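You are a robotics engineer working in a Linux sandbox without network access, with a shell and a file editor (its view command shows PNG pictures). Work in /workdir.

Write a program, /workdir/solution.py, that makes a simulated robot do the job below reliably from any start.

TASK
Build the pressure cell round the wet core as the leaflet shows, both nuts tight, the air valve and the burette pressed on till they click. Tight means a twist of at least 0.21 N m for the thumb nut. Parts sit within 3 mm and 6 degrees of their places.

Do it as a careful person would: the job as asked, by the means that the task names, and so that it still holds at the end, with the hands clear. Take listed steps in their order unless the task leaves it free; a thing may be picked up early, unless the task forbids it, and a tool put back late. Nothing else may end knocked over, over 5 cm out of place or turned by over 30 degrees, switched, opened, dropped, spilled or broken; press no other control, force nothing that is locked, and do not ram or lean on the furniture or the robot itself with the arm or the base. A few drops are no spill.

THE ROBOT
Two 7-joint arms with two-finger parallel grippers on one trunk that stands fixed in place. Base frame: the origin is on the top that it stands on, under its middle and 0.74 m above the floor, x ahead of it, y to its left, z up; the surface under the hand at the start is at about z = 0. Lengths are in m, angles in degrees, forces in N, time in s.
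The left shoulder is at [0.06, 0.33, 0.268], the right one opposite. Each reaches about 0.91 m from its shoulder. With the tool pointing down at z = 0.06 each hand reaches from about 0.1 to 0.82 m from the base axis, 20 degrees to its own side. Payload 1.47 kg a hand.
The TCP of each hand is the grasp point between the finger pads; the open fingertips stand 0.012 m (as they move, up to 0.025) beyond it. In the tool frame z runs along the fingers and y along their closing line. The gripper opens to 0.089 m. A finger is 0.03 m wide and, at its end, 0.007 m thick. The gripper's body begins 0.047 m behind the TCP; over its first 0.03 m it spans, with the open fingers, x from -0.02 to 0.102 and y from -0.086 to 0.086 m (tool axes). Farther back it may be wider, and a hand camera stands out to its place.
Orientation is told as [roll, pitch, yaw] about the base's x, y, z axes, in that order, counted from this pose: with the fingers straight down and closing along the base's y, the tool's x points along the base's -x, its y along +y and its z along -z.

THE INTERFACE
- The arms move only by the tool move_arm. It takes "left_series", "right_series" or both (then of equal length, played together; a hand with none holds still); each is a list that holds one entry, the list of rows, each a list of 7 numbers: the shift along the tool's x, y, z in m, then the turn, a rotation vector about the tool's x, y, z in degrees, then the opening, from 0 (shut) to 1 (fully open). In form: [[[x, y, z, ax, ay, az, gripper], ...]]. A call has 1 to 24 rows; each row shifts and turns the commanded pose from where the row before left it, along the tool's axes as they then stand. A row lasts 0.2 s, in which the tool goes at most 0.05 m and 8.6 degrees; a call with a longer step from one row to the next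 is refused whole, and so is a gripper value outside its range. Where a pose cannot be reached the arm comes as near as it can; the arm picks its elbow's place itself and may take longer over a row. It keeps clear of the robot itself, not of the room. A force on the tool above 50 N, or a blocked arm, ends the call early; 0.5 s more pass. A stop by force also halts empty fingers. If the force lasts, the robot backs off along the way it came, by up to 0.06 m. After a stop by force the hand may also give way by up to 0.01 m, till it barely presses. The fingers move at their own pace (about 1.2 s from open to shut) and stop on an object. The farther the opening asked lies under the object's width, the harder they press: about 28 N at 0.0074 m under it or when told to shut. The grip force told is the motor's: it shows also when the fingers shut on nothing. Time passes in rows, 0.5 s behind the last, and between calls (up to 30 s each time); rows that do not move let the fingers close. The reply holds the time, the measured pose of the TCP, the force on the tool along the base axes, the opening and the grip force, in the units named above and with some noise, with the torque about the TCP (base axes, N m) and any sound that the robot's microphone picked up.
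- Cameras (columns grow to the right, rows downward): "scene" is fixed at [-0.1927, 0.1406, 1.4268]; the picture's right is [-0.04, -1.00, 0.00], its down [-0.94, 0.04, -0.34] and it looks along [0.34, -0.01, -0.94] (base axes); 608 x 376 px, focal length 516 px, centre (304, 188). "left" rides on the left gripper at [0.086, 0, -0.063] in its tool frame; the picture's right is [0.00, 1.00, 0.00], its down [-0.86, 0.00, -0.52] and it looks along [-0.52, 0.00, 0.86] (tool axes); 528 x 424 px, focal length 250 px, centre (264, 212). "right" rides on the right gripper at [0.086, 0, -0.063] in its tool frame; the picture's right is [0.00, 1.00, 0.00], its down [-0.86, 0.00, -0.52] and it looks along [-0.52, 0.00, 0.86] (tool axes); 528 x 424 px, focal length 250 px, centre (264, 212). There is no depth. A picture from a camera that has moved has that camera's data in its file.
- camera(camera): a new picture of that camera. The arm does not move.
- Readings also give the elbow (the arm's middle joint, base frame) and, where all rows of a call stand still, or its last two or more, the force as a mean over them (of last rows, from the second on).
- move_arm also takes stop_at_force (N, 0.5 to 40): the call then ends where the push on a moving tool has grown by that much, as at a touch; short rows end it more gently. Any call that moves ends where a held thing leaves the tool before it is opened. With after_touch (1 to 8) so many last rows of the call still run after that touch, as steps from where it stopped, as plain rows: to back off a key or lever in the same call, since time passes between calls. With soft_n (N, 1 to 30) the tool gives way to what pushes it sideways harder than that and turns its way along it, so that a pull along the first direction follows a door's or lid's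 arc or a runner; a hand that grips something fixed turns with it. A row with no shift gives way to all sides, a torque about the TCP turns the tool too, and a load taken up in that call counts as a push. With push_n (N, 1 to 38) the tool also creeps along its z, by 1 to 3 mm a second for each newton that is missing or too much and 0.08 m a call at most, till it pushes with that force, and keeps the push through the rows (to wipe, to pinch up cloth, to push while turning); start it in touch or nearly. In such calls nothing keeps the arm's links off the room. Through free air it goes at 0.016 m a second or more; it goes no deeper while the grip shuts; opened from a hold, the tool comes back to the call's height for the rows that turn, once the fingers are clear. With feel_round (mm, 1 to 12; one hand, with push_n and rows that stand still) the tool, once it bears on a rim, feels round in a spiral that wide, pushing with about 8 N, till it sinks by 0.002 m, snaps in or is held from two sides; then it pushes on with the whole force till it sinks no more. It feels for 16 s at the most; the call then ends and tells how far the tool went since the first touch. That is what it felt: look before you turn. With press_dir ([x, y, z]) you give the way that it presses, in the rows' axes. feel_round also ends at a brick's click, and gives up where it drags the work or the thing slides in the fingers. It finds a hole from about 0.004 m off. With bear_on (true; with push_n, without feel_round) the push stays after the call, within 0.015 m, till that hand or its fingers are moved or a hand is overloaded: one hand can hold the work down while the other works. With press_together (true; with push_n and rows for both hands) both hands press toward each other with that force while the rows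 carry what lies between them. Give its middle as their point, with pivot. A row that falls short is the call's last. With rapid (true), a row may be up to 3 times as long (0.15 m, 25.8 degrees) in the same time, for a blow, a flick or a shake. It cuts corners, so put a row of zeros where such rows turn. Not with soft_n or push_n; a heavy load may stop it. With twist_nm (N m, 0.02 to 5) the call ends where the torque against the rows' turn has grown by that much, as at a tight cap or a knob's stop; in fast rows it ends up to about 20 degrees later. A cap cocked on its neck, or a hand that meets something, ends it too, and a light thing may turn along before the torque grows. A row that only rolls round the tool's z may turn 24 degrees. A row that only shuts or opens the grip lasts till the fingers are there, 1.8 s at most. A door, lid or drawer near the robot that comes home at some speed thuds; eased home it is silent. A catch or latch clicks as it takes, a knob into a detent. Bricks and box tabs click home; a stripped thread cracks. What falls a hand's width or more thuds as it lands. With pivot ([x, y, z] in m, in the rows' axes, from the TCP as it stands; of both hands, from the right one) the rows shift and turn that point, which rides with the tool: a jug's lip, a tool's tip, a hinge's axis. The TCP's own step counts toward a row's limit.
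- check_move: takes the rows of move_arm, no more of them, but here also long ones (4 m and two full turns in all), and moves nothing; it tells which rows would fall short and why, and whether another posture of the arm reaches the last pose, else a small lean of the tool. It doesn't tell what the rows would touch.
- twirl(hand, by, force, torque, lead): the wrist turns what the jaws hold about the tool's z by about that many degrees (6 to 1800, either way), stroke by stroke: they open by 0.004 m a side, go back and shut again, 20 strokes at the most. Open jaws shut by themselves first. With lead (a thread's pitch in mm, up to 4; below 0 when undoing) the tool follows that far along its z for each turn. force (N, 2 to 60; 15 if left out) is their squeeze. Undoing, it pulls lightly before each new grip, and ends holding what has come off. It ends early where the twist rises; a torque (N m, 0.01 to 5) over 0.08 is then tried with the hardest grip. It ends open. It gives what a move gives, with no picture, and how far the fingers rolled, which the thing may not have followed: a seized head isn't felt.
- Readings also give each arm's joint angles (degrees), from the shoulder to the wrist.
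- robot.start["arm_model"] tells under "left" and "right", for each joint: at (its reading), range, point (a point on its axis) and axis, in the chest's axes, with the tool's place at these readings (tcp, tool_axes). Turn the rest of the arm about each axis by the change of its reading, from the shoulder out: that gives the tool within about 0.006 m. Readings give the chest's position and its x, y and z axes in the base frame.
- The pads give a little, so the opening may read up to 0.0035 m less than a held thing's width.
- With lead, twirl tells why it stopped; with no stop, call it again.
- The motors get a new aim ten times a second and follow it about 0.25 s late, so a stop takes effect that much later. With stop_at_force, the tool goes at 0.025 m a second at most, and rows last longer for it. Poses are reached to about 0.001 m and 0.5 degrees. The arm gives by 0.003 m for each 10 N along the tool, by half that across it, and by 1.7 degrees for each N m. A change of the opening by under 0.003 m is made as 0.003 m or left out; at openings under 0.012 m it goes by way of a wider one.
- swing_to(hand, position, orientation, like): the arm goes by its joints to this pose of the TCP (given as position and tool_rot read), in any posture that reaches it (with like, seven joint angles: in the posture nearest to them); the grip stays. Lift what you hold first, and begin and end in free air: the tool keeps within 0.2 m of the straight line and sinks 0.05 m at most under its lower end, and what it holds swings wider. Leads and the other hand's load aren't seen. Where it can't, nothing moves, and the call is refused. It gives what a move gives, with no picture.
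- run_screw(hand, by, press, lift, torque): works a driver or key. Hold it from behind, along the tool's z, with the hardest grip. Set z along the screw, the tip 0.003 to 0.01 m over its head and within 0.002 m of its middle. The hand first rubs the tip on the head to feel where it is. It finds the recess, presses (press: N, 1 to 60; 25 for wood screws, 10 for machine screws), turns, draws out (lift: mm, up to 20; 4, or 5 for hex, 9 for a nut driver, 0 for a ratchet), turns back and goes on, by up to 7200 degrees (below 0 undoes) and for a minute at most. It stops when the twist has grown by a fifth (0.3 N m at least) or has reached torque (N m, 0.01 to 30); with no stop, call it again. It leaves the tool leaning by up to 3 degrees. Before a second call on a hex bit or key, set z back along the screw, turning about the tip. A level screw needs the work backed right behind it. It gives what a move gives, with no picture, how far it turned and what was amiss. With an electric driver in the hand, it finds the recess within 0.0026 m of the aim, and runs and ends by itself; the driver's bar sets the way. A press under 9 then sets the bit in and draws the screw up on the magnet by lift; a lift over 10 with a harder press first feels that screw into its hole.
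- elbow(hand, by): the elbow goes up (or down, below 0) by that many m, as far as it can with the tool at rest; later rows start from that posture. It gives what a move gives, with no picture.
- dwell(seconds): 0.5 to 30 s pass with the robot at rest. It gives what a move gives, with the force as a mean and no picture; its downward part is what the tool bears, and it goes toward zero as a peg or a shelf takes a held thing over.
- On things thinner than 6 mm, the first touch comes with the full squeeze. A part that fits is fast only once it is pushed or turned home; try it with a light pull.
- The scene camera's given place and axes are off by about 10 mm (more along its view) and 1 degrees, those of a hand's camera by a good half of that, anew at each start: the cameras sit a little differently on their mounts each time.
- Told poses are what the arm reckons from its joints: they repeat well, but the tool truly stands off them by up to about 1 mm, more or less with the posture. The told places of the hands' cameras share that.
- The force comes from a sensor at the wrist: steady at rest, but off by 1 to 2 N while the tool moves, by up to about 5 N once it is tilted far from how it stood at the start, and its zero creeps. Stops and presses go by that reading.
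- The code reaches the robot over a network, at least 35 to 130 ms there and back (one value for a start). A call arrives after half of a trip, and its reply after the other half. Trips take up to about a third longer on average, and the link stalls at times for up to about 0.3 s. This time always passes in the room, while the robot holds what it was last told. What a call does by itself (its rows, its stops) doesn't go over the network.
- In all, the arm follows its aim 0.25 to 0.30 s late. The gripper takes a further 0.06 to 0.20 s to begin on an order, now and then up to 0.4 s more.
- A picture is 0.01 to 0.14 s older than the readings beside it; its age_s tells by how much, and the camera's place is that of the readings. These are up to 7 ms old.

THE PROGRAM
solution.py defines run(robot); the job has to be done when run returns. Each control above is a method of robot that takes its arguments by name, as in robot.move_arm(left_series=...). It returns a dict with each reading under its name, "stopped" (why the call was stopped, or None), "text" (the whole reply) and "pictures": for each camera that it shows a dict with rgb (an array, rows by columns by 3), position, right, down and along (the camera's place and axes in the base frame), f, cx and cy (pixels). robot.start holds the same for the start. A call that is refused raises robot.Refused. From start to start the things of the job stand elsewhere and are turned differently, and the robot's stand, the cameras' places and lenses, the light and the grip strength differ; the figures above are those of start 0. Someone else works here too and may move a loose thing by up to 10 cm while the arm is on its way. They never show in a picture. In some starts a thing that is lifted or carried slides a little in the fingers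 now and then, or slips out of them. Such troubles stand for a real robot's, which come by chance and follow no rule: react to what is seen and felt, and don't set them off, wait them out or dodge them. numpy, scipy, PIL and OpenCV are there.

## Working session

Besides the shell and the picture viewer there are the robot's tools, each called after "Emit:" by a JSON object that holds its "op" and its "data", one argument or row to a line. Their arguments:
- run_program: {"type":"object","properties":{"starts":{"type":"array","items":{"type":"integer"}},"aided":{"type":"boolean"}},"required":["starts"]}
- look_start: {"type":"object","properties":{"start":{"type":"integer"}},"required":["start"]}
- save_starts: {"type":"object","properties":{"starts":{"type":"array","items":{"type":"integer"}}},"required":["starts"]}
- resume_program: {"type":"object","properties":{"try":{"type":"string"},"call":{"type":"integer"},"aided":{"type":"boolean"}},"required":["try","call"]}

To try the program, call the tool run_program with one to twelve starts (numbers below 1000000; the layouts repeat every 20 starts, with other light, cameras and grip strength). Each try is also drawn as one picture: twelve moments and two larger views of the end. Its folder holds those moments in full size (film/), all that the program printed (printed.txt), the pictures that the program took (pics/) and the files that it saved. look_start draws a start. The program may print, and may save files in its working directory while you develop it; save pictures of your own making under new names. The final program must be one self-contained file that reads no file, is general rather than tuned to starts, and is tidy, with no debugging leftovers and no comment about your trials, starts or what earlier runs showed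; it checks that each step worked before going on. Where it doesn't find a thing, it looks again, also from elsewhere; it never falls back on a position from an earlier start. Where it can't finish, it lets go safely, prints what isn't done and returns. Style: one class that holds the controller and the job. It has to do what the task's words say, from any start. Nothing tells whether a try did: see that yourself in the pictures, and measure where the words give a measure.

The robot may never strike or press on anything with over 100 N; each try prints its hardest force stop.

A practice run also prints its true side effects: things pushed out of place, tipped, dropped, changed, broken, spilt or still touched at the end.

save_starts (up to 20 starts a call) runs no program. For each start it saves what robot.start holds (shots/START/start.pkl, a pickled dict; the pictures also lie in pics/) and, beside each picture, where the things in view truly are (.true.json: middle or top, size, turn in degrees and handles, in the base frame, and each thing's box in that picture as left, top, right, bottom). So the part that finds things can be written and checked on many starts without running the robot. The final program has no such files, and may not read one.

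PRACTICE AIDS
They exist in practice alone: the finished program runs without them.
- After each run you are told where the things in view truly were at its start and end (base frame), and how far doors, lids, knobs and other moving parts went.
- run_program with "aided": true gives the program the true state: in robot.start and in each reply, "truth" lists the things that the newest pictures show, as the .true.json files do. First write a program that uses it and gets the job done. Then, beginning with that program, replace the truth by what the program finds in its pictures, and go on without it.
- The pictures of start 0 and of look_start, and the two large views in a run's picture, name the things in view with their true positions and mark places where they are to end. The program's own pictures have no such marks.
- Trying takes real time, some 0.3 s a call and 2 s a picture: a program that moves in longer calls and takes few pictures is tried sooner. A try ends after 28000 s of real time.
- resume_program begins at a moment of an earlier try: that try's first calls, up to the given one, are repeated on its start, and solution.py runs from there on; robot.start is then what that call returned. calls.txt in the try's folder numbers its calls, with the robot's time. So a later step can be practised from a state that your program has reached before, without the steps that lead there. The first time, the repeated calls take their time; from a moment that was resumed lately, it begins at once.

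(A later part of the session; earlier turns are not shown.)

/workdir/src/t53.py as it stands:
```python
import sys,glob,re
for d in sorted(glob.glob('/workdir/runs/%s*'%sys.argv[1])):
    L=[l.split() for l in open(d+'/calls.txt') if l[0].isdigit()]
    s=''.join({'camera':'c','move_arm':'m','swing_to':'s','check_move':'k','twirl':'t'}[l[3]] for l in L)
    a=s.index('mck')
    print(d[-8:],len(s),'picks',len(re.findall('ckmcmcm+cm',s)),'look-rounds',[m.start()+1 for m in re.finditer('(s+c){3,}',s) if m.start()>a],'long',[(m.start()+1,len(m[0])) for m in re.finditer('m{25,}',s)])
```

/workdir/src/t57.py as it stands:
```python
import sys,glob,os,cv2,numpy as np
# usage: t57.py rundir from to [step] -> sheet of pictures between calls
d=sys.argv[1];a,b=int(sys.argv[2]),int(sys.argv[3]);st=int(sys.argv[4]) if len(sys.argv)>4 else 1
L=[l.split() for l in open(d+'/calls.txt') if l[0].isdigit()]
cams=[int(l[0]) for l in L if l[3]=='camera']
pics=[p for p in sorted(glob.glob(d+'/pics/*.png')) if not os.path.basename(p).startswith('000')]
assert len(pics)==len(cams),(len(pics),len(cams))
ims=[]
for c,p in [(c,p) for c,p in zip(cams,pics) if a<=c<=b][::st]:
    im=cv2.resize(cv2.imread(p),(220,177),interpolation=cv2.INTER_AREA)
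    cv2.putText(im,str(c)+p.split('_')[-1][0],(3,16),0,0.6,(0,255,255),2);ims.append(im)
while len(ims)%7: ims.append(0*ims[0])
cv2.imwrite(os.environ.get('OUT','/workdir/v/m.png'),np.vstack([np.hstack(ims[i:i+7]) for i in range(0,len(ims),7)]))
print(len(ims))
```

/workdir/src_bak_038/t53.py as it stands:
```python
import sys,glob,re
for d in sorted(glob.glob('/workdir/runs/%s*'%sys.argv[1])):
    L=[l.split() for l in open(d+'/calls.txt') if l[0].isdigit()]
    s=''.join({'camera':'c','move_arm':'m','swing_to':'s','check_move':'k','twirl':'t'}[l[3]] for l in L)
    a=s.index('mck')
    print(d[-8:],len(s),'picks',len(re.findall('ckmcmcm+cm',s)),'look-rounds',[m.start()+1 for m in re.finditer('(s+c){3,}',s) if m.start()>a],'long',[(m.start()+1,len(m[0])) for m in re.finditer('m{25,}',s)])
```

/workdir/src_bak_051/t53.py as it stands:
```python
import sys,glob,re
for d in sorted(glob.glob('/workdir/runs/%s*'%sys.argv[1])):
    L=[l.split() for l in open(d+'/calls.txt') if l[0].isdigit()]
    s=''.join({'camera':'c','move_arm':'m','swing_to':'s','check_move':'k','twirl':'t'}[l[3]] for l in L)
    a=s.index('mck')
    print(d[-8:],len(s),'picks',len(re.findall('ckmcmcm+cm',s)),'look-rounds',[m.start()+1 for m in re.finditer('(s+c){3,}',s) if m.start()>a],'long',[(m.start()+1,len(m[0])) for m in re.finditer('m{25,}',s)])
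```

Emit:
{"op": "run_program", "data": {
  "starts": [413,414,415,416,417,418,419,420,421,422,423,424],
  "aided": false
}}

```text
start 413: the program ran to its end; ended at 964 s after 454 calls; force stops 0; side effects: none; picture: runs/069_start413/film.png
truly, at the start (base frame, m): porous disc middle [0.468, 0.408, 0.006], turned -99.0 degrees; seal sleeve middle [0.451, 0.102, 0.008], turned -93.0 degrees; wet core middle [0.39, 0.518, 0.025], turned -165.0 degrees; seal collar middle [0.613, 0.408, 0.007], turned -109.0 degrees; cell head middle [0.239, 0.185, 0.018], turned 55.0 degrees; spacer middle [0.361, -0.008, 0.005], turned 110.0 degrees; air valve middle [0.368, -0.127, 0.011], turned -155.0 degrees; burette middle [0.125, -0.024, 0.064], turned 130.0 degrees; thumb nut middle [0.209, 0.06, 0.008], turned 12.0 degrees; thumb nut middle [0.276, -0.065, 0.008], turned -96.0 degrees; leaflet middle [0.621, 0.013, 0.133], turned -141.0 degrees
truly, at the end (base frame, m): seal sleeve middle [0.414, 0.18, 0.042], turned -18.0 degrees; wet core middle [0.414, 0.18, 0.066], turned 108.0 degrees; seal collar middle [0.414, 0.179, 0.089], turned -150.0 degrees; cell head middle [0.414, 0.18, 0.113], turned 45.0 degrees; spacer middle [0.381, 0.147, 0.112], turned -112.0 degrees; air valve middle [0.414, 0.179, 0.144], turned -157.0 degrees; burette middle [0.339, 0.106, 0.092], turned 145.0 degrees; thumb nut middle [0.447, 0.214, 0.125], turned -140.0 degrees; thumb nut middle [0.38, 0.147, 0.125], turned 28.0 degrees

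start 414: the program ran to its end; ended at 936 s after 436 calls; force stops 0; side effects: none; picture: runs/069_start414/film.png
truly, at the start (base frame, m): porous disc middle [0.33, -0.07, 0.006], turned -124.0 degrees; seal sleeve middle [0.232, 0.312, 0.008], turned -79.0 degrees; wet core middle [0.313, 0.448, 0.025], turned 39.0 degrees; seal collar middle [0.171, 0.193, 0.007], turned 41.0 degrees; cell head middle [0.117, -0.039, 0.018], turned 73.0 degrees; spacer middle [0.04, -0.153, 0.005], turned -127.0 degrees; spacer middle [0.283, 0.148, 0.005], turned 161.0 degrees; air valve middle [0.012, -0.208, 0.011], turned 89.0 degrees; burette middle [0.259, -0.204, 0.064], turned -163.0 degrees; thumb nut middle [0.285, -0.268, 0.008], turned -89.0 degrees; thumb nut middle [0.351, -0.179, 0.008], turned -64.0 degrees; leaflet middle [0.503, 0.019, 0.133], turned -95.0 degrees
truly, at the end (base frame, m): seal sleeve middle [0.215, 0.071, 0.042], turned 87.0 degrees; wet core middle [0.215, 0.071, 0.066], turned -36.0 degrees; seal collar middle [0.215, 0.071, 0.089], turned 24.0 degrees; cell head middle [0.216, 0.07, 0.113], turned 90.0 degrees; spacer middle [0.215, 0.023, 0.112], turned -142.0 degrees; spacer middle [0.216, 0.117, 0.112], turned 86.0 degrees; air valve middle [0.216, 0.07, 0.144], turned 0.0 degrees; burette middle [0.215, -0.035, 0.092], turned -133.0 degrees; thumb nut middle [0.215, 0.117, 0.125], turned 48.0 degrees; thumb nut middle [0.215, 0.023, 0.125], turned 121.0 degrees

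start 415: the program ran to its end; ended at 841 s after 389 calls; force stops 0; side effects: none; picture: runs/069_start415/film.png
truly, at the start (base frame, m): porous disc middle [0.524, 0.43, 0.006], turned 166.0 degrees; seal sleeve middle [0.403, 0.354, 0.008], turned -24.0 degrees; wet core middle [0.52, 0.285, 0.025], turned 106.0 degrees; seal collar middle [0.681, 0.319, 0.007], turned 92.0 degrees; cell head middle [0.297, 0.176, 0.018], turned -144.0 degrees; spacer middle [0.403, 0.017, 0.005], turned 11.0 degrees; spacer middle [0.266, 0.042, 0.005], turned 8.0 degrees; air valve middle [0.468, 0.051, 0.011], turned -177.0 degrees; burette middle [0.32, -0.055, 0.064], turned 161.0 degrees; thumb nut middle [0.144, 0.083, 0.008], turned -49.0 degrees; thumb nut middle [0.502, 0.089, 0.008], turned -159.0 degrees; leaflet middle [0.536, -0.086, 0.133], turned -133.0 degrees
truly, at the end (base frame, m): seal sleeve middle [0.413, 0.18, 0.042], turned -54.0 degrees; wet core middle [0.414, 0.18, 0.066], turned 76.0 degrees; seal collar middle [0.414, 0.18, 0.089], turned 33.0 degrees; cell head middle [0.414, 0.18, 0.113], turned -135.0 degrees; spacer middle [0.381, 0.147, 0.112], turned 40.0 degrees; spacer middle [0.448, 0.214, 0.112], turned 53.0 degrees; air valve middle [0.414, 0.18, 0.144], turned -151.0 degrees; burette middle [0.339, 0.106, 0.092], turned -169.0 degrees; thumb nut middle [0.447, 0.214, 0.125], turned 88.0 degrees; thumb nut middle [0.38, 0.147, 0.125], turned -43.0 degrees

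start 416: the program ran to its end; ended at 901 s after 450 calls; force stops 0; side effects: none; picture: runs/069_start416/film.png
truly, at the start (base frame, m): seal sleeve middle [0.351, 0.389, 0.008], turned 86.0 degrees; wet core middle [0.315, 0.232, 0.025], turned 152.0 degrees; seal collar middle [0.112, 0.231, 0.007], turned 66.0 degrees; cell head middle [0.091, 0.087, 0.018], turned -82.0 degrees; spacer middle [0.02, 0.208, 0.005], turned -63.0 degrees; spacer middle [0.365, 0.086, 0.005], turned -95.0 degrees; air valve middle [0.277, 0.109, 0.011], turned 7.0 degrees; burette middle [0.234, -0.173, 0.064], turned 155.0 degrees; thumb nut middle [0.312, -0.002, 0.008], turned 169.0 degrees; thumb nut middle [0.091, -0.007, 0.008], turned 99.0 degrees; leaflet middle [0.521, 0.003, 0.133], turned -87.0 degrees
truly, at the end (base frame, m): seal sleeve middle [0.215, 0.119, 0.042], turned 27.0 degrees; wet core middle [0.215, 0.119, 0.066], turned 107.0 degrees; seal collar middle [0.215, 0.119, 0.089], turned 18.0 degrees; cell head middle [0.216, 0.12, 0.113], turned -90.0 degrees; spacer middle [0.215, 0.166, 0.112], turned -62.0 degrees; spacer middle [0.216, 0.073, 0.112], turned -68.0 degrees; air valve middle [0.216, 0.12, 0.144], turned 4.0 degrees; burette middle [0.215, 0.015, 0.092], turned -114.0 degrees; thumb nut middle [0.215, 0.167, 0.125], turned -94.0 degrees; thumb nut middle [0.215, 0.073, 0.125], turned -157.0 degrees

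start 417: the program ran to its end; ended at 1020 s after 481 calls; force stops 0; side effects: none; picture: runs/069_start417/film.png
truly, at the start (base frame, m): porous disc middle [0.246, 0.392, 0.006], turned 81.0 degrees; seal sleeve middle [0.559, 0.309, 0.008], turned -36.0 degrees; wet core middle [0.31, 0.463, 0.025], turned -43.0 degrees; seal collar middle [0.22, 0.194, 0.007], turned -94.0 degrees; spacer middle [0.329, -0.218, 0.005], turned -8.0 degrees; spacer middle [0.218, -0.03, 0.005], turned 45.0 degrees; air valve middle [0.275, -0.051, 0.011], turned 109.0 degrees; burette middle [0.061, -0.052, 0.064], turned 134.0 degrees; thumb nut middle [0.186, -0.276, 0.008], turned 51.0 degrees; leaflet middle [0.525, -0.07, 0.133], turned -135.0 degrees
truly, at the end (base frame, m): seal sleeve middle [0.273, 0.11, 0.042], turned -21.0 degrees; wet core middle [0.274, 0.11, 0.066], turned -59.0 degrees; seal collar middle [0.273, 0.11, 0.089], turned -110.0 degrees; cell head middle [0.272, 0.109, 0.113], turned -135.0 degrees; spacer middle [0.306, 0.142, 0.112], turned 127.0 degrees; spacer middle [0.24, 0.076, 0.112], turned 67.0 degrees; air valve middle [0.272, 0.109, 0.144], turned -30.0 degrees; burette middle [0.198, 0.035, 0.092], turned 104.0 degrees; thumb nut middle [0.305, 0.143, 0.125], turned 148.0 degrees; thumb nut middle [0.239, 0.076, 0.125], turned 134.0 degrees

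start 418: the program ran to its end; ended at 989 s after 466 calls; force stops 0; side effects: none; picture: runs/069_start418/film.png
truly, at the start (base frame, m): porous disc middle [0.388, 0.414, 0.006], turned -11.0 degrees; seal sleeve middle [0.604, 0.294, 0.008], turned 143.0 degrees; wet core middle [0.28, 0.385, 0.025], turned -45.0 degrees; seal collar middle [0.516, 0.244, 0.007], turned -106.0 degrees; cell head middle [0.22, 0.27, 0.018], turned 61.0 degrees; spacer middle [0.075, -0.017, 0.005], turned -75.0 degrees; spacer middle [0.193, 0.01, 0.005], turned 119.0 degrees; air valve middle [0.431, 0.179, 0.011], turned -148.0 degrees; burette middle [0.247, -0.016, 0.064], turned 169.0 degrees; thumb nut middle [0.269, -0.213, 0.008], turned -180.0 degrees; thumb nut middle [0.156, 0.074, 0.008], turned -95.0 degrees; leaflet middle [0.527, -0.03, 0.133], turned -143.0 degrees
truly, at the end (base frame, m): seal sleeve middle [0.344, 0.18, 0.042], turned 96.0 degrees; wet core middle [0.344, 0.18, 0.066], turned -135.0 degrees; seal collar middle [0.344, 0.18, 0.089], turned -121.0 degrees; cell head middle [0.343, 0.18, 0.114], turned 45.0 degrees; spacer middle [0.377, 0.213, 0.113], turned -155.0 degrees; spacer middle [0.31, 0.146, 0.113], turned 69.0 degrees; air valve middle [0.343, 0.179, 0.145], turned -18.0 degrees; burette middle [0.269, 0.106, 0.092], turned -131.0 degrees; thumb nut middle [0.376, 0.214, 0.126], turned -115.0 degrees; thumb nut middle [0.31, 0.147, 0.126], turned 66.0 degrees

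start 419: the program ran to its end; ended at 1281 s after 733 calls; force stops 0; side effects: none; picture: runs/069_start419/film.png
truly, at the start (base frame, m): porous disc middle [0.382, 0.28, 0.006], turned 59.0 degrees; seal sleeve middle [0.534, 0.428, 0.008], turned 107.0 degrees; wet core middle [0.512, 0.317, 0.025], turned -3.0 degrees; seal collar middle [0.646, 0.367, 0.007], turned -105.0 degrees; cell head middle [0.365, 0.428, 0.018], turned -78.0 degrees; spacer middle [0.318, 0.209, 0.005], turned -132.0 degrees; spacer middle [0.181, -0.147, 0.005], turned -167.0 degrees; air valve middle [0.408, 0.037, 0.011], turned -164.0 degrees; burette middle [0.164, -0.013, 0.064], turned 161.0 degrees; thumb nut middle [0.147, 0.052, 0.008], turned 156.0 degrees; thumb nut middle [0.431, 0.102, 0.008], turned 107.0 degrees; leaflet middle [0.61, -0.026, 0.133], turned -133.0 degrees
truly, at the end (base frame, m): seal sleeve middle [0.413, 0.18, 0.042], turned 33.0 degrees; wet core middle [0.414, 0.181, 0.066], turned -3.0 degrees; seal collar middle [0.414, 0.18, 0.089], turned -165.0 degrees; cell head middle [0.414, 0.18, 0.113], turned -135.0 degrees; spacer middle [0.381, 0.146, 0.112], turned -138.0 degrees; air valve middle [0.414, 0.179, 0.144], turned 32.0 degrees; burette middle [0.339, 0.106, 0.092], turned -139.0 degrees; thumb nut middle [0.38, 0.147, 0.125], turned -97.0 degrees; thumb nut middle [0.447, 0.214, 0.125], turned -109.0 degrees

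start 420: the program ran to its end; ended at 842 s after 392 calls; force stops 0; side effects: none; picture: runs/069_start420/film.png
truly, at the start (base frame, m): porous disc middle [0.224, 0.134, 0.006], turned 146.0 degrees; seal sleeve middle [0.362, 0.457, 0.008], turned -158.0 degrees; wet core middle [0.564, 0.235, 0.025], turned -22.0 degrees; seal collar middle [0.727, 0.204, 0.007], turned 145.0 degrees; cell head middle [0.469, 0.087, 0.018], turned 92.0 degrees; spacer middle [0.159, -0.078, 0.005], turned 176.0 degrees; spacer middle [0.109, 0.219, 0.005], turned -148.0 degrees; air valve middle [0.285, 0.247, 0.011], turned -129.0 degrees; burette middle [0.319, -0.134, 0.064], turned 134.0 degrees; thumb nut middle [0.202, 0.023, 0.008], turned -122.0 degrees; thumb nut middle [0.243, -0.042, 0.008], turned -68.0 degrees; leaflet middle [0.532, -0.123, 0.133], turned -130.0 degrees
truly, at the end (base frame, m): seal sleeve middle [0.413, 0.18, 0.042], turned 82.0 degrees; wet core middle [0.413, 0.179, 0.066], turned -8.0 degrees; seal collar middle [0.413, 0.18, 0.089], turned 72.0 degrees; cell head middle [0.414, 0.18, 0.113], turned 45.0 degrees; spacer middle [0.381, 0.146, 0.112], turned -172.0 degrees; air valve middle [0.414, 0.18, 0.144], turned 48.0 degrees; burette middle [0.339, 0.106, 0.092], turned 179.0 degrees; thumb nut middle [0.38, 0.147, 0.125], turned 46.0 degrees; thumb nut middle [0.447, 0.214, 0.125], turned 134.0 degrees

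start 421: the program ran to its end; ended at 905 s after 413 calls; force stops 0; side effects: none; picture: runs/069_start421/film.png
truly, at the start (base frame, m): porous disc middle [0.638, 0.321, 0.006], turned 166.0 degrees; seal sleeve middle [0.442, 0.382, 0.008], turned -126.0 degrees; wet core middle [0.57, 0.414, 0.025], turned -99.0 degrees; seal collar middle [0.571, 0.229, 0.007], turned 140.0 degrees; cell head middle [0.342, 0.268, 0.018], turned 167.0 degrees; spacer middle [0.158, -0.012, 0.005], turned -25.0 degrees; spacer middle [0.193, 0.108, 0.005], turned -26.0 degrees; air valve middle [0.418, 0.074, 0.011], turned 4.0 degrees; burette middle [0.222, 0.062, 0.064], turned 100.0 degrees; thumb nut middle [0.371, 0.034, 0.008], turned 84.0 degrees; thumb nut middle [0.132, 0.149, 0.008], turned -1.0 degrees; leaflet middle [0.626, -0.027, 0.133], turned -131.0 degrees
truly, at the end (base frame, m): seal sleeve middle [0.414, 0.18, 0.042], turned 173.0 degrees; wet core middle [0.414, 0.179, 0.066], turned -87.0 degrees; seal collar middle [0.415, 0.179, 0.089], turned 111.0 degrees; cell head middle [0.414, 0.18, 0.113], turned 45.0 degrees; spacer middle [0.38, 0.146, 0.112], turned 97.0 degrees; air valve middle [0.414, 0.18, 0.144], turned 45.0 degrees; burette middle [0.339, 0.106, 0.092], turned 129.0 degrees; thumb nut middle [0.447, 0.214, 0.125], turned -104.0 degrees; thumb nut middle [0.38, 0.147, 0.125], turned 105.0 degrees

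start 422: the program ran to its end; ended at 858 s after 376 calls; force stops 0; side effects: none; picture: runs/069_start422/film.png
truly, at the start (base frame, m): porous disc middle [0.301, 0.246, 0.006], turned 24.0 degrees; seal sleeve middle [0.597, 0.45, 0.008], turned 9.0 degrees; wet core middle [0.471, 0.091, 0.025], turned -107.0 degrees; seal collar middle [0.758, 0.221, 0.007], turned -161.0 degrees; cell head middle [0.403, 0.43, 0.018], turned -47.0 degrees; spacer middle [0.345, 0.013, 0.005], turned -178.0 degrees; air valve middle [0.578, 0.203, 0.011], turned 104.0 degrees; burette middle [0.186, -0.015, 0.064], turned 168.0 degrees; thumb nut middle [0.395, 0.323, 0.008], turned 140.0 degrees; thumb nut middle [0.262, 0.095, 0.008], turned 126.0 degrees; leaflet middle [0.557, -0.091, 0.133], turned -139.0 degrees
truly, at the end (base frame, m): seal sleeve middle [0.414, 0.18, 0.042], turned -52.0 degrees; wet core middle [0.414, 0.18, 0.066], turned -77.0 degrees; seal collar middle [0.415, 0.18, 0.089], turned 108.0 degrees; cell head middle [0.414, 0.18, 0.113], turned -135.0 degrees; spacer middle [0.381, 0.146, 0.112], turned 137.0 degrees; air valve middle [0.414, 0.18, 0.144], turned -45.0 degrees; burette middle [0.339, 0.106, 0.092], turned -148.0 degrees; thumb nut middle [0.38, 0.147, 0.125], turned -100.0 degrees; thumb nut middle [0.447, 0.214, 0.125], turned -103.0 degrees

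start 423: the program ran to its end; ended at 840 s after 393 calls; force stops 0; side effects: none; picture: runs/069_start423/film.png
truly, at the start (base frame, m): porous disc middle [0.521, 0.175, 0.006], turned -171.0 degrees; seal sleeve middle [0.64, 0.466, 0.008], turned -92.0 degrees; wet core middle [0.666, 0.29, 0.025], turned -166.0 degrees; seal collar middle [0.369, 0.422, 0.007], turned -128.0 degrees; cell head middle [0.257, 0.238, 0.018], turned -136.0 degrees; spacer middle [0.468, 0.101, 0.005], turned -148.0 degrees; spacer middle [0.262, -0.127, 0.005], turned -174.0 degrees; air valve middle [0.297, -0.069, 0.011], turned -25.0 degrees; burette middle [0.26, 0.052, 0.064], turned 150.0 degrees; thumb nut middle [0.129, 0.023, 0.008], turned -175.0 degrees; thumb nut middle [0.372, 0.01, 0.008], turned 176.0 degrees; leaflet middle [0.574, -0.074, 0.133], turned -139.0 degrees
truly, at the end (base frame, m): seal sleeve middle [0.414, 0.181, 0.042], turned -151.0 degrees; wet core middle [0.414, 0.181, 0.066], turned 118.0 degrees; seal collar middle [0.414, 0.181, 0.089], turned -175.0 degrees; cell head middle [0.415, 0.18, 0.113], turned -135.0 degrees; spacer middle [0.381, 0.147, 0.112], turned -89.0 degrees; air valve middle [0.414, 0.18, 0.144], turned 150.0 degrees; burette middle [0.339, 0.106, 0.092], turned -120.0 degrees; thumb nut middle [0.447, 0.214, 0.125], turned -32.0 degrees; thumb nut middle [0.38, 0.147, 0.125], turned -28.0 degrees

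start 424: the program ran to its end; ended at 842 s after 378 calls; force stops 0; side effects: none; picture: runs/069_start424/film.png
truly, at the start (base frame, m): porous disc middle [0.516, 0.135, 0.006], turned 149.0 degrees; seal sleeve middle [0.693, 0.478, 0.008], turned -83.0 degrees; wet core middle [0.359, 0.475, 0.025], turned 47.0 degrees; seal collar middle [0.635, 0.281, 0.007], turned -16.0 degrees; cell head middle [0.491, 0.338, 0.018], turned 34.0 degrees; spacer middle [0.115, -0.021, 0.005], turned 53.0 degrees; spacer middle [0.215, -0.222, 0.005], turned 38.0 degrees; air valve middle [0.44, 0.049, 0.011], turned 108.0 degrees; burette middle [0.294, -0.023, 0.064], turned 109.0 degrees; thumb nut middle [0.384, -0.011, 0.008], turned -81.0 degrees; thumb nut middle [0.313, 0.188, 0.008], turned 31.0 degrees; leaflet middle [0.634, 0.01, 0.133], turned -134.0 degrees
truly, at the end (base frame, m): seal sleeve middle [0.414, 0.18, 0.042], turned -146.0 degrees; wet core middle [0.414, 0.18, 0.066], turned -42.0 degrees; seal collar middle [0.414, 0.179, 0.089], turned -1.0 degrees; cell head middle [0.414, 0.18, 0.113], turned -135.0 degrees; spacer middle [0.447, 0.213, 0.112], turned -6.0 degrees; spacer middle [0.381, 0.146, 0.112], turned -84.0 degrees; air valve middle [0.414, 0.18, 0.144], turned -52.0 degrees; burette middle [0.339, 0.106, 0.092], turned -146.0 degrees; thumb nut middle [0.38, 0.147, 0.125], turned 31.0 degrees; thumb nut middle [0.447, 0.214, 0.125], turned -176.0 degrees
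```

```bash
cd /workdir; wc -c runs/069_*/printed.txt; python src/t53.py 069; ls runs/069_start419; cmp solution.py src/old/solution_069.py && echo same
```

```text
0 runs/069_start413/printed.txt
0 runs/069_start414/printed.txt
0 runs/069_start415/printed.txt
0 runs/069_start416/printed.txt
0 runs/069_start417/printed.txt
0 runs/069_start418/printed.txt
0 runs/069_start419/printed.txt
0 runs/069_start420/printed.txt
0 runs/069_start421/printed.txt
0 runs/069_start422/printed.txt
0 runs/069_start423/printed.txt
0 runs/069_start424/printed.txt
0 total
start413 454 picks 13 look-rounds [] long [(182, 30)]
start414 436 picks 12 look-rounds [] long []
start415 389 picks 11 look-rounds [] long []
start416 450 picks 14 look-rounds [] long []
start417 481 picks 14 look-rounds [225] long []
start418 466 picks 13 look-rounds [] long []
start419 733 picks 13 look-rounds [] long [(82, 44), (127, 99), (227, 169)]
start420 392 picks 11 look-rounds [] long []
start421 413 picks 12 look-rounds [] long []
start422 376 picks 11 look-rounds [] long []
start423 393 picks 11 look-rounds [] long []
start424 378 picks 11 look-rounds [] long []
calls.txt
film
film.png
pics
printed.txt
solution.py
same
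```

View /workdir/runs/069_start419/film.png

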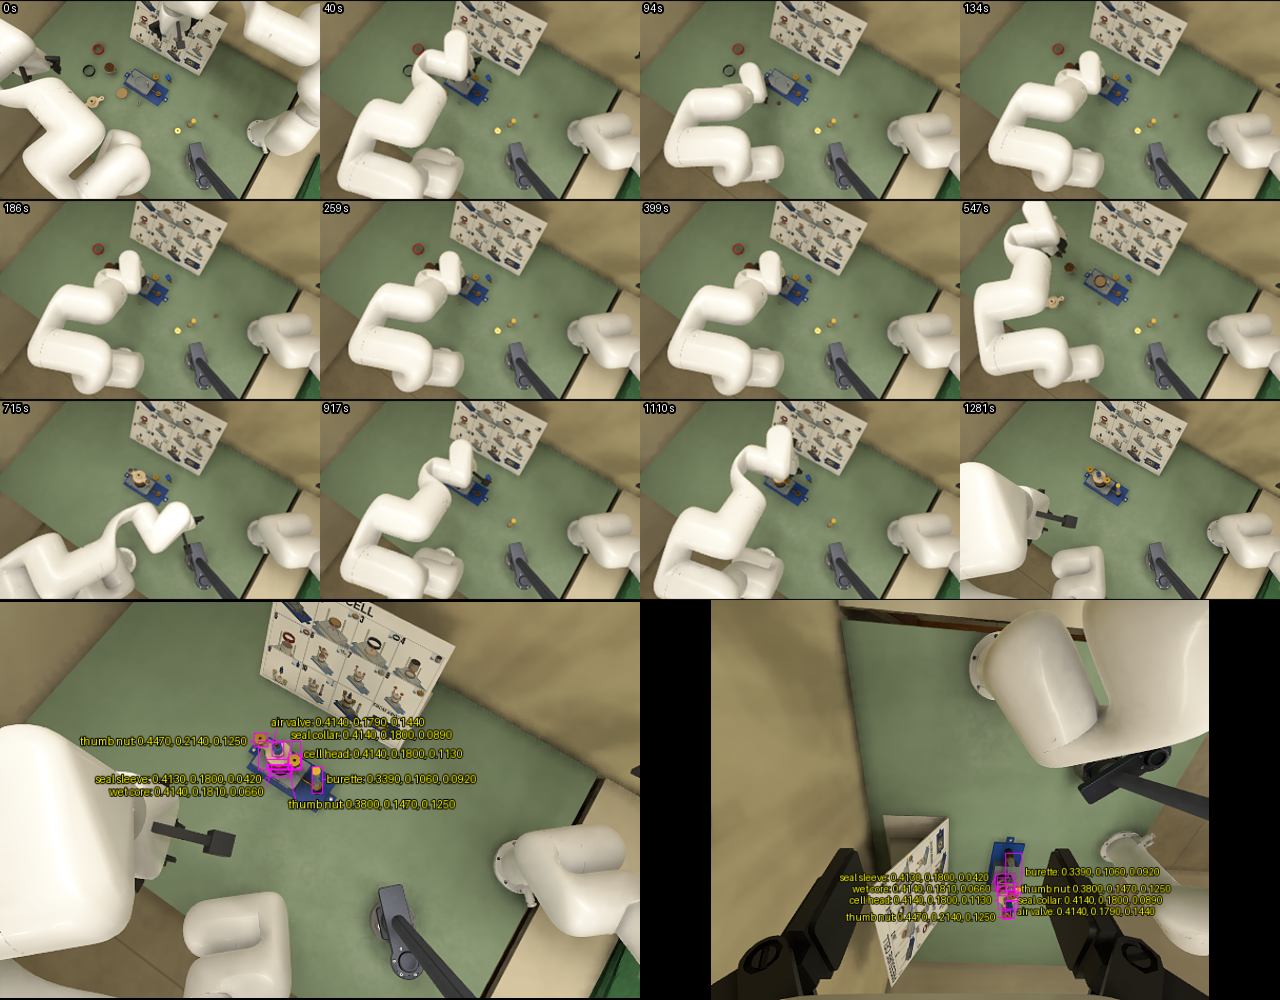

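```bash
cd /workdir; OUT=v/a.png python src/t57.py runs/069_start419 66 450; OUT=v/b.png python src/t57.py runs/069_start417 170 300; OUT=v/c.png python src/t57.py runs/069_start416 38 450 2; cat src/t53.py
```

```text
28
42
56
import sys,glob,re
for d in sorted(glob.glob('/workdir/runs/%s*'%sys.argv[1])):
    L=[l.split() for l in open(d+'/calls.txt') if l[0].isdigit()]
    s=''.join({'camera':'c','move_arm':'m','swing_to':'s','check_move':'k','twirl':'t'}[l[3]] for l in L)
    a=s.index('mck')
    print(d[-8:],len(s),'picks',len(re.findall('ckmcmcm+cm',s)),'look-rounds',[m.start()+1 for m in re.finditer('(s+c){3,}',s) if m.start()>a],'long',[(m.start()+1,len(m[0])) for m in re.finditer('m{25,}',s)])
```

View /workdir/v/a.png

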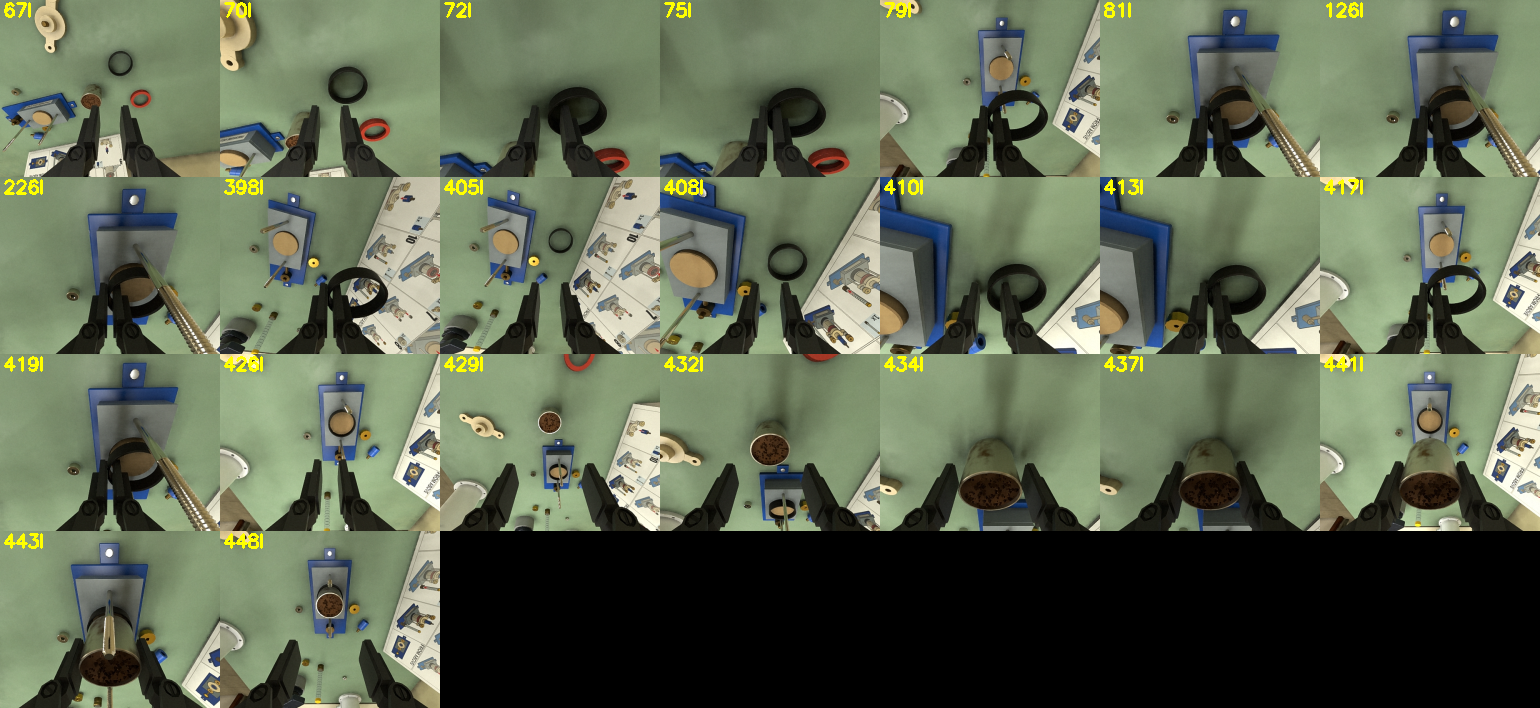

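View /workdir/v/b.png

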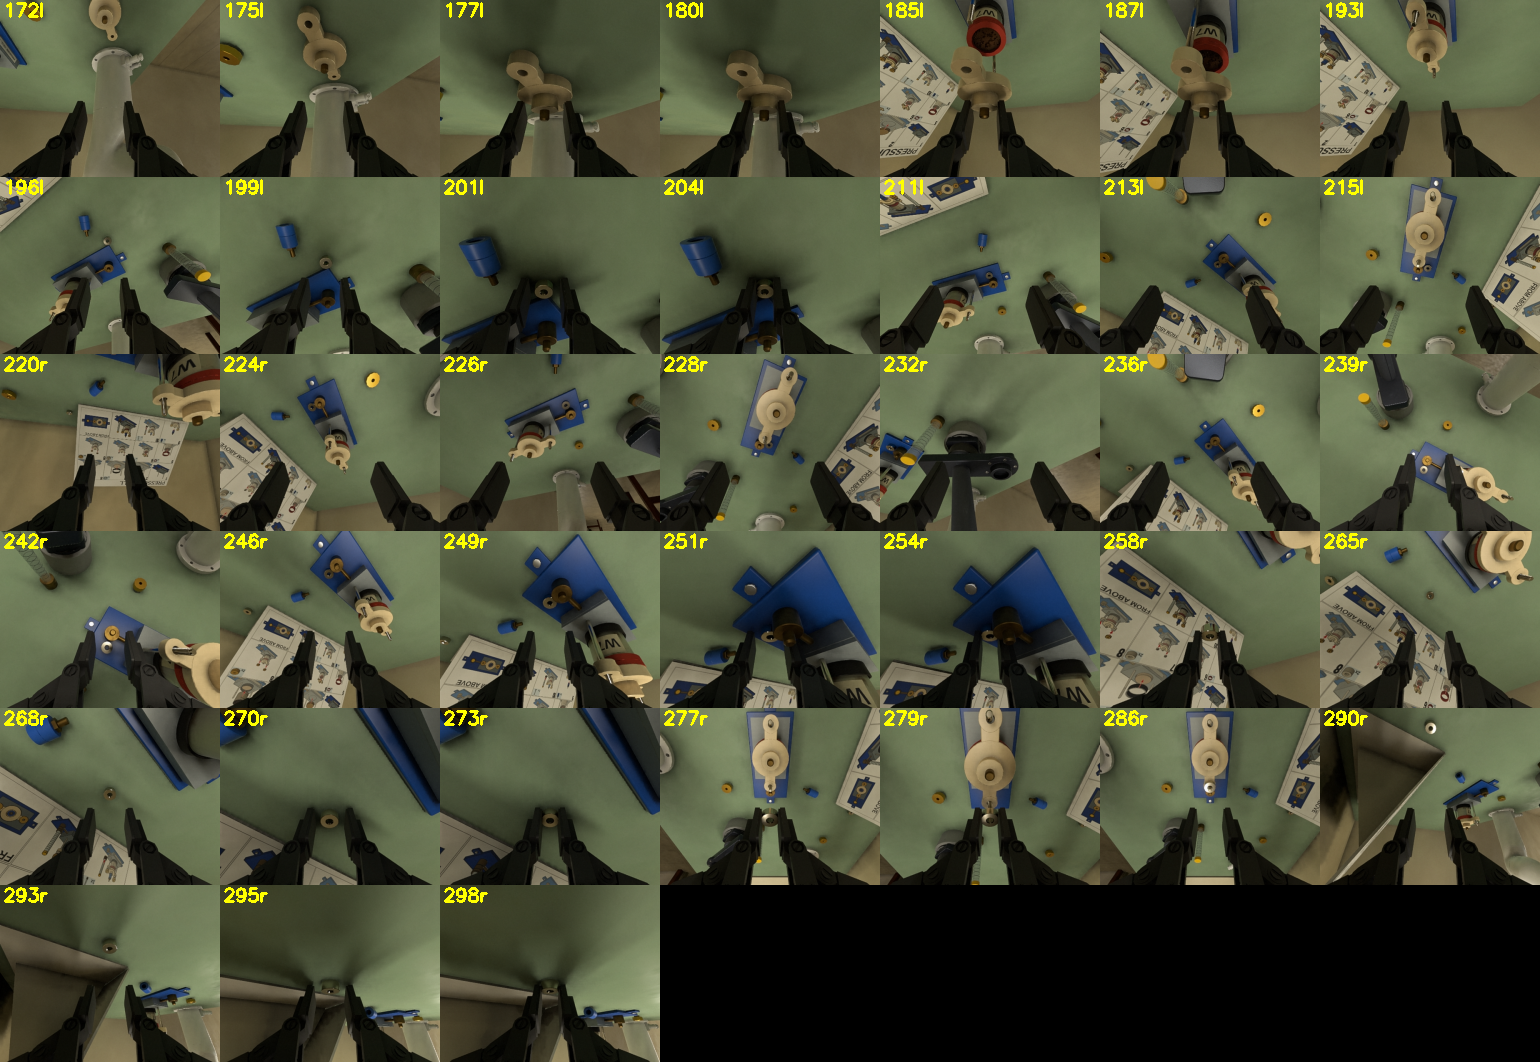

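View /workdir/v/c.png

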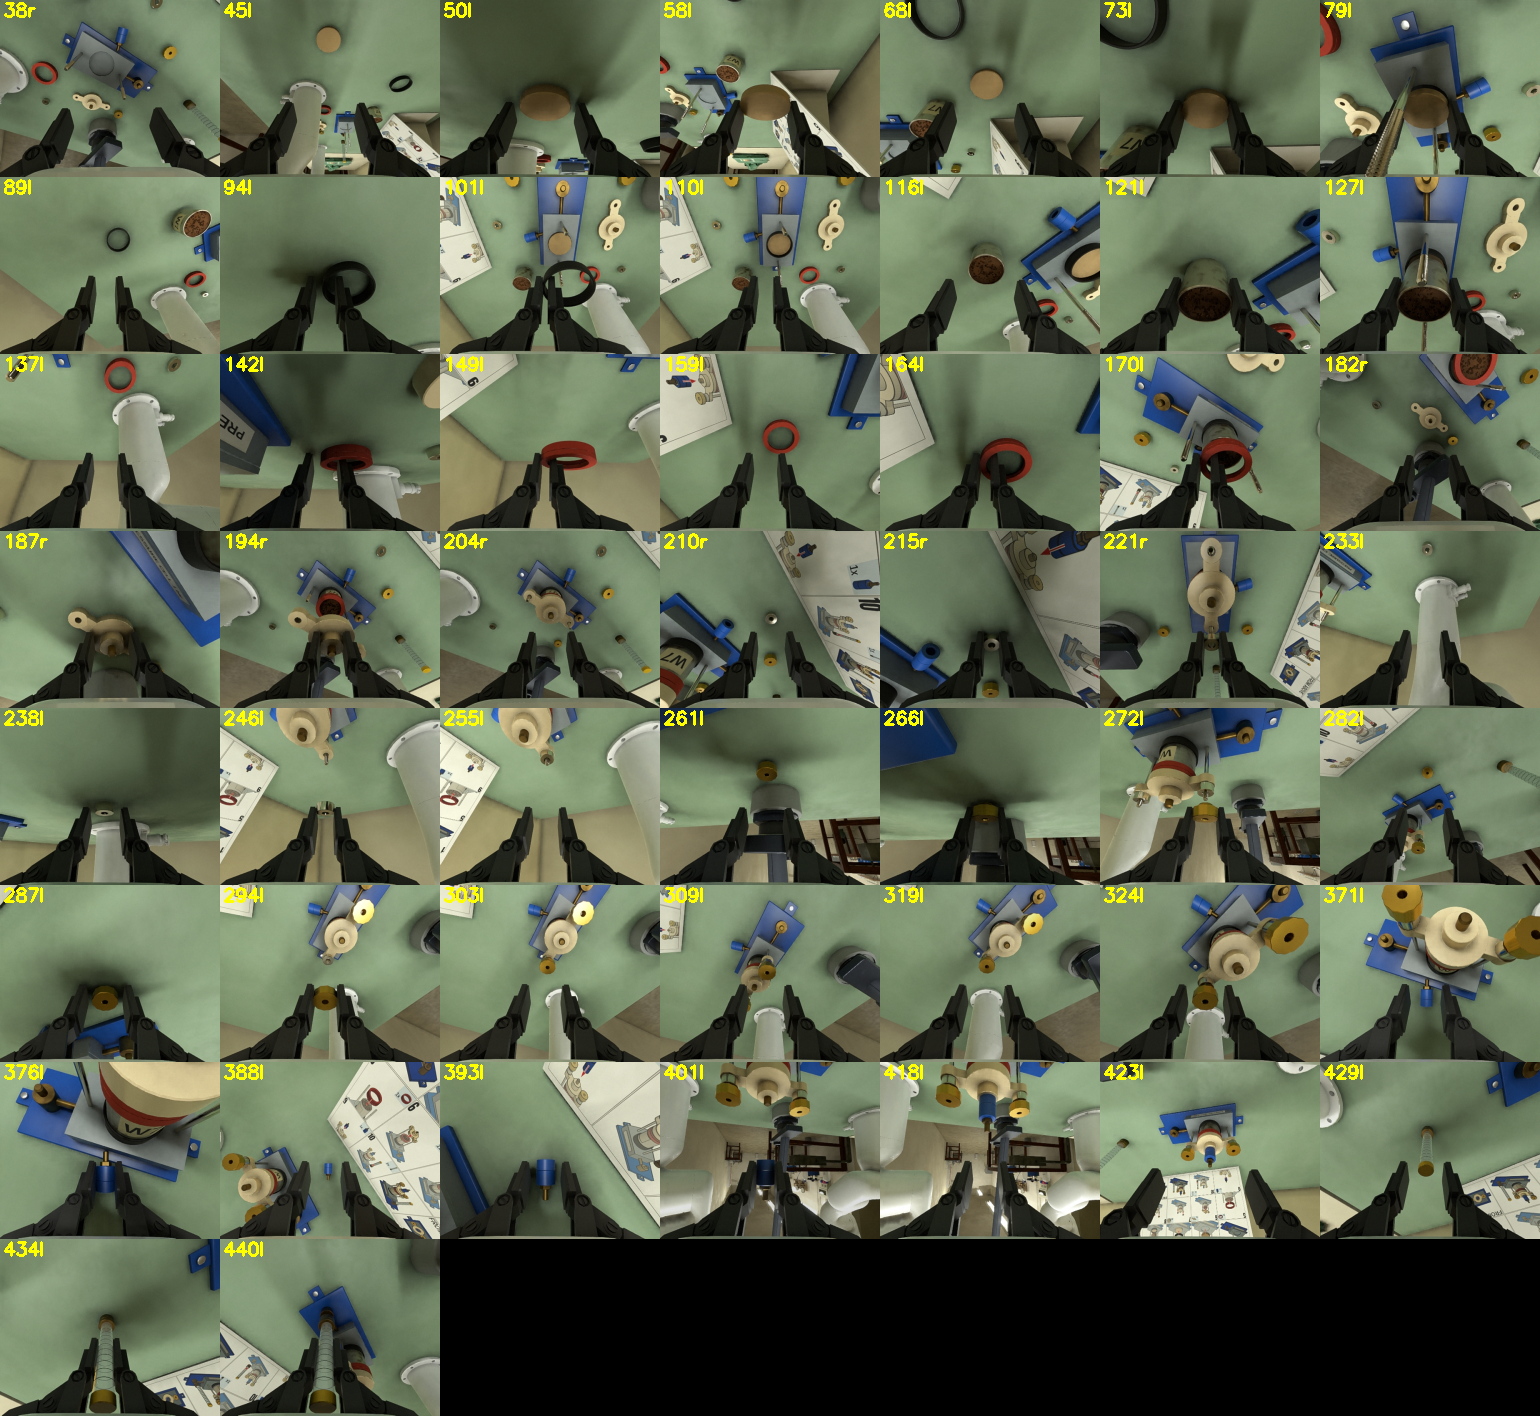

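```bash
cd /workdir; OUT=v/a.png python src/t57.py runs/069_start413 40 460 2; OUT=v/b.png python src/t57.py runs/069_start418 40 470 2
python - <<'E'
import cv2,glob,numpy as np
ims=[]
for d in sorted(glob.glob('runs/069_*')):
    p=sorted(glob.glob(d+'/pics/*.png'))[-1]
    f=cv2.imread(d+'/film.png')[600:,:640]
    im=np.hstack([cv2.resize(f,(400,250),interpolation=cv2.INTER_AREA)[:,60:340],cv2.resize(cv2.imread(p),(311,250),interpolation=cv2.INTER_AREA)[:,40:270]])
    cv2.putText(im,d[-3:],(3,18),0,0.7,(0,255,255),2);ims.append(im)
cv2.imwrite('v/c.png',np.vstack([np.hstack(ims[i:i+3]) for i in range(0,12,3)]))
E
```

```text
56
56
```

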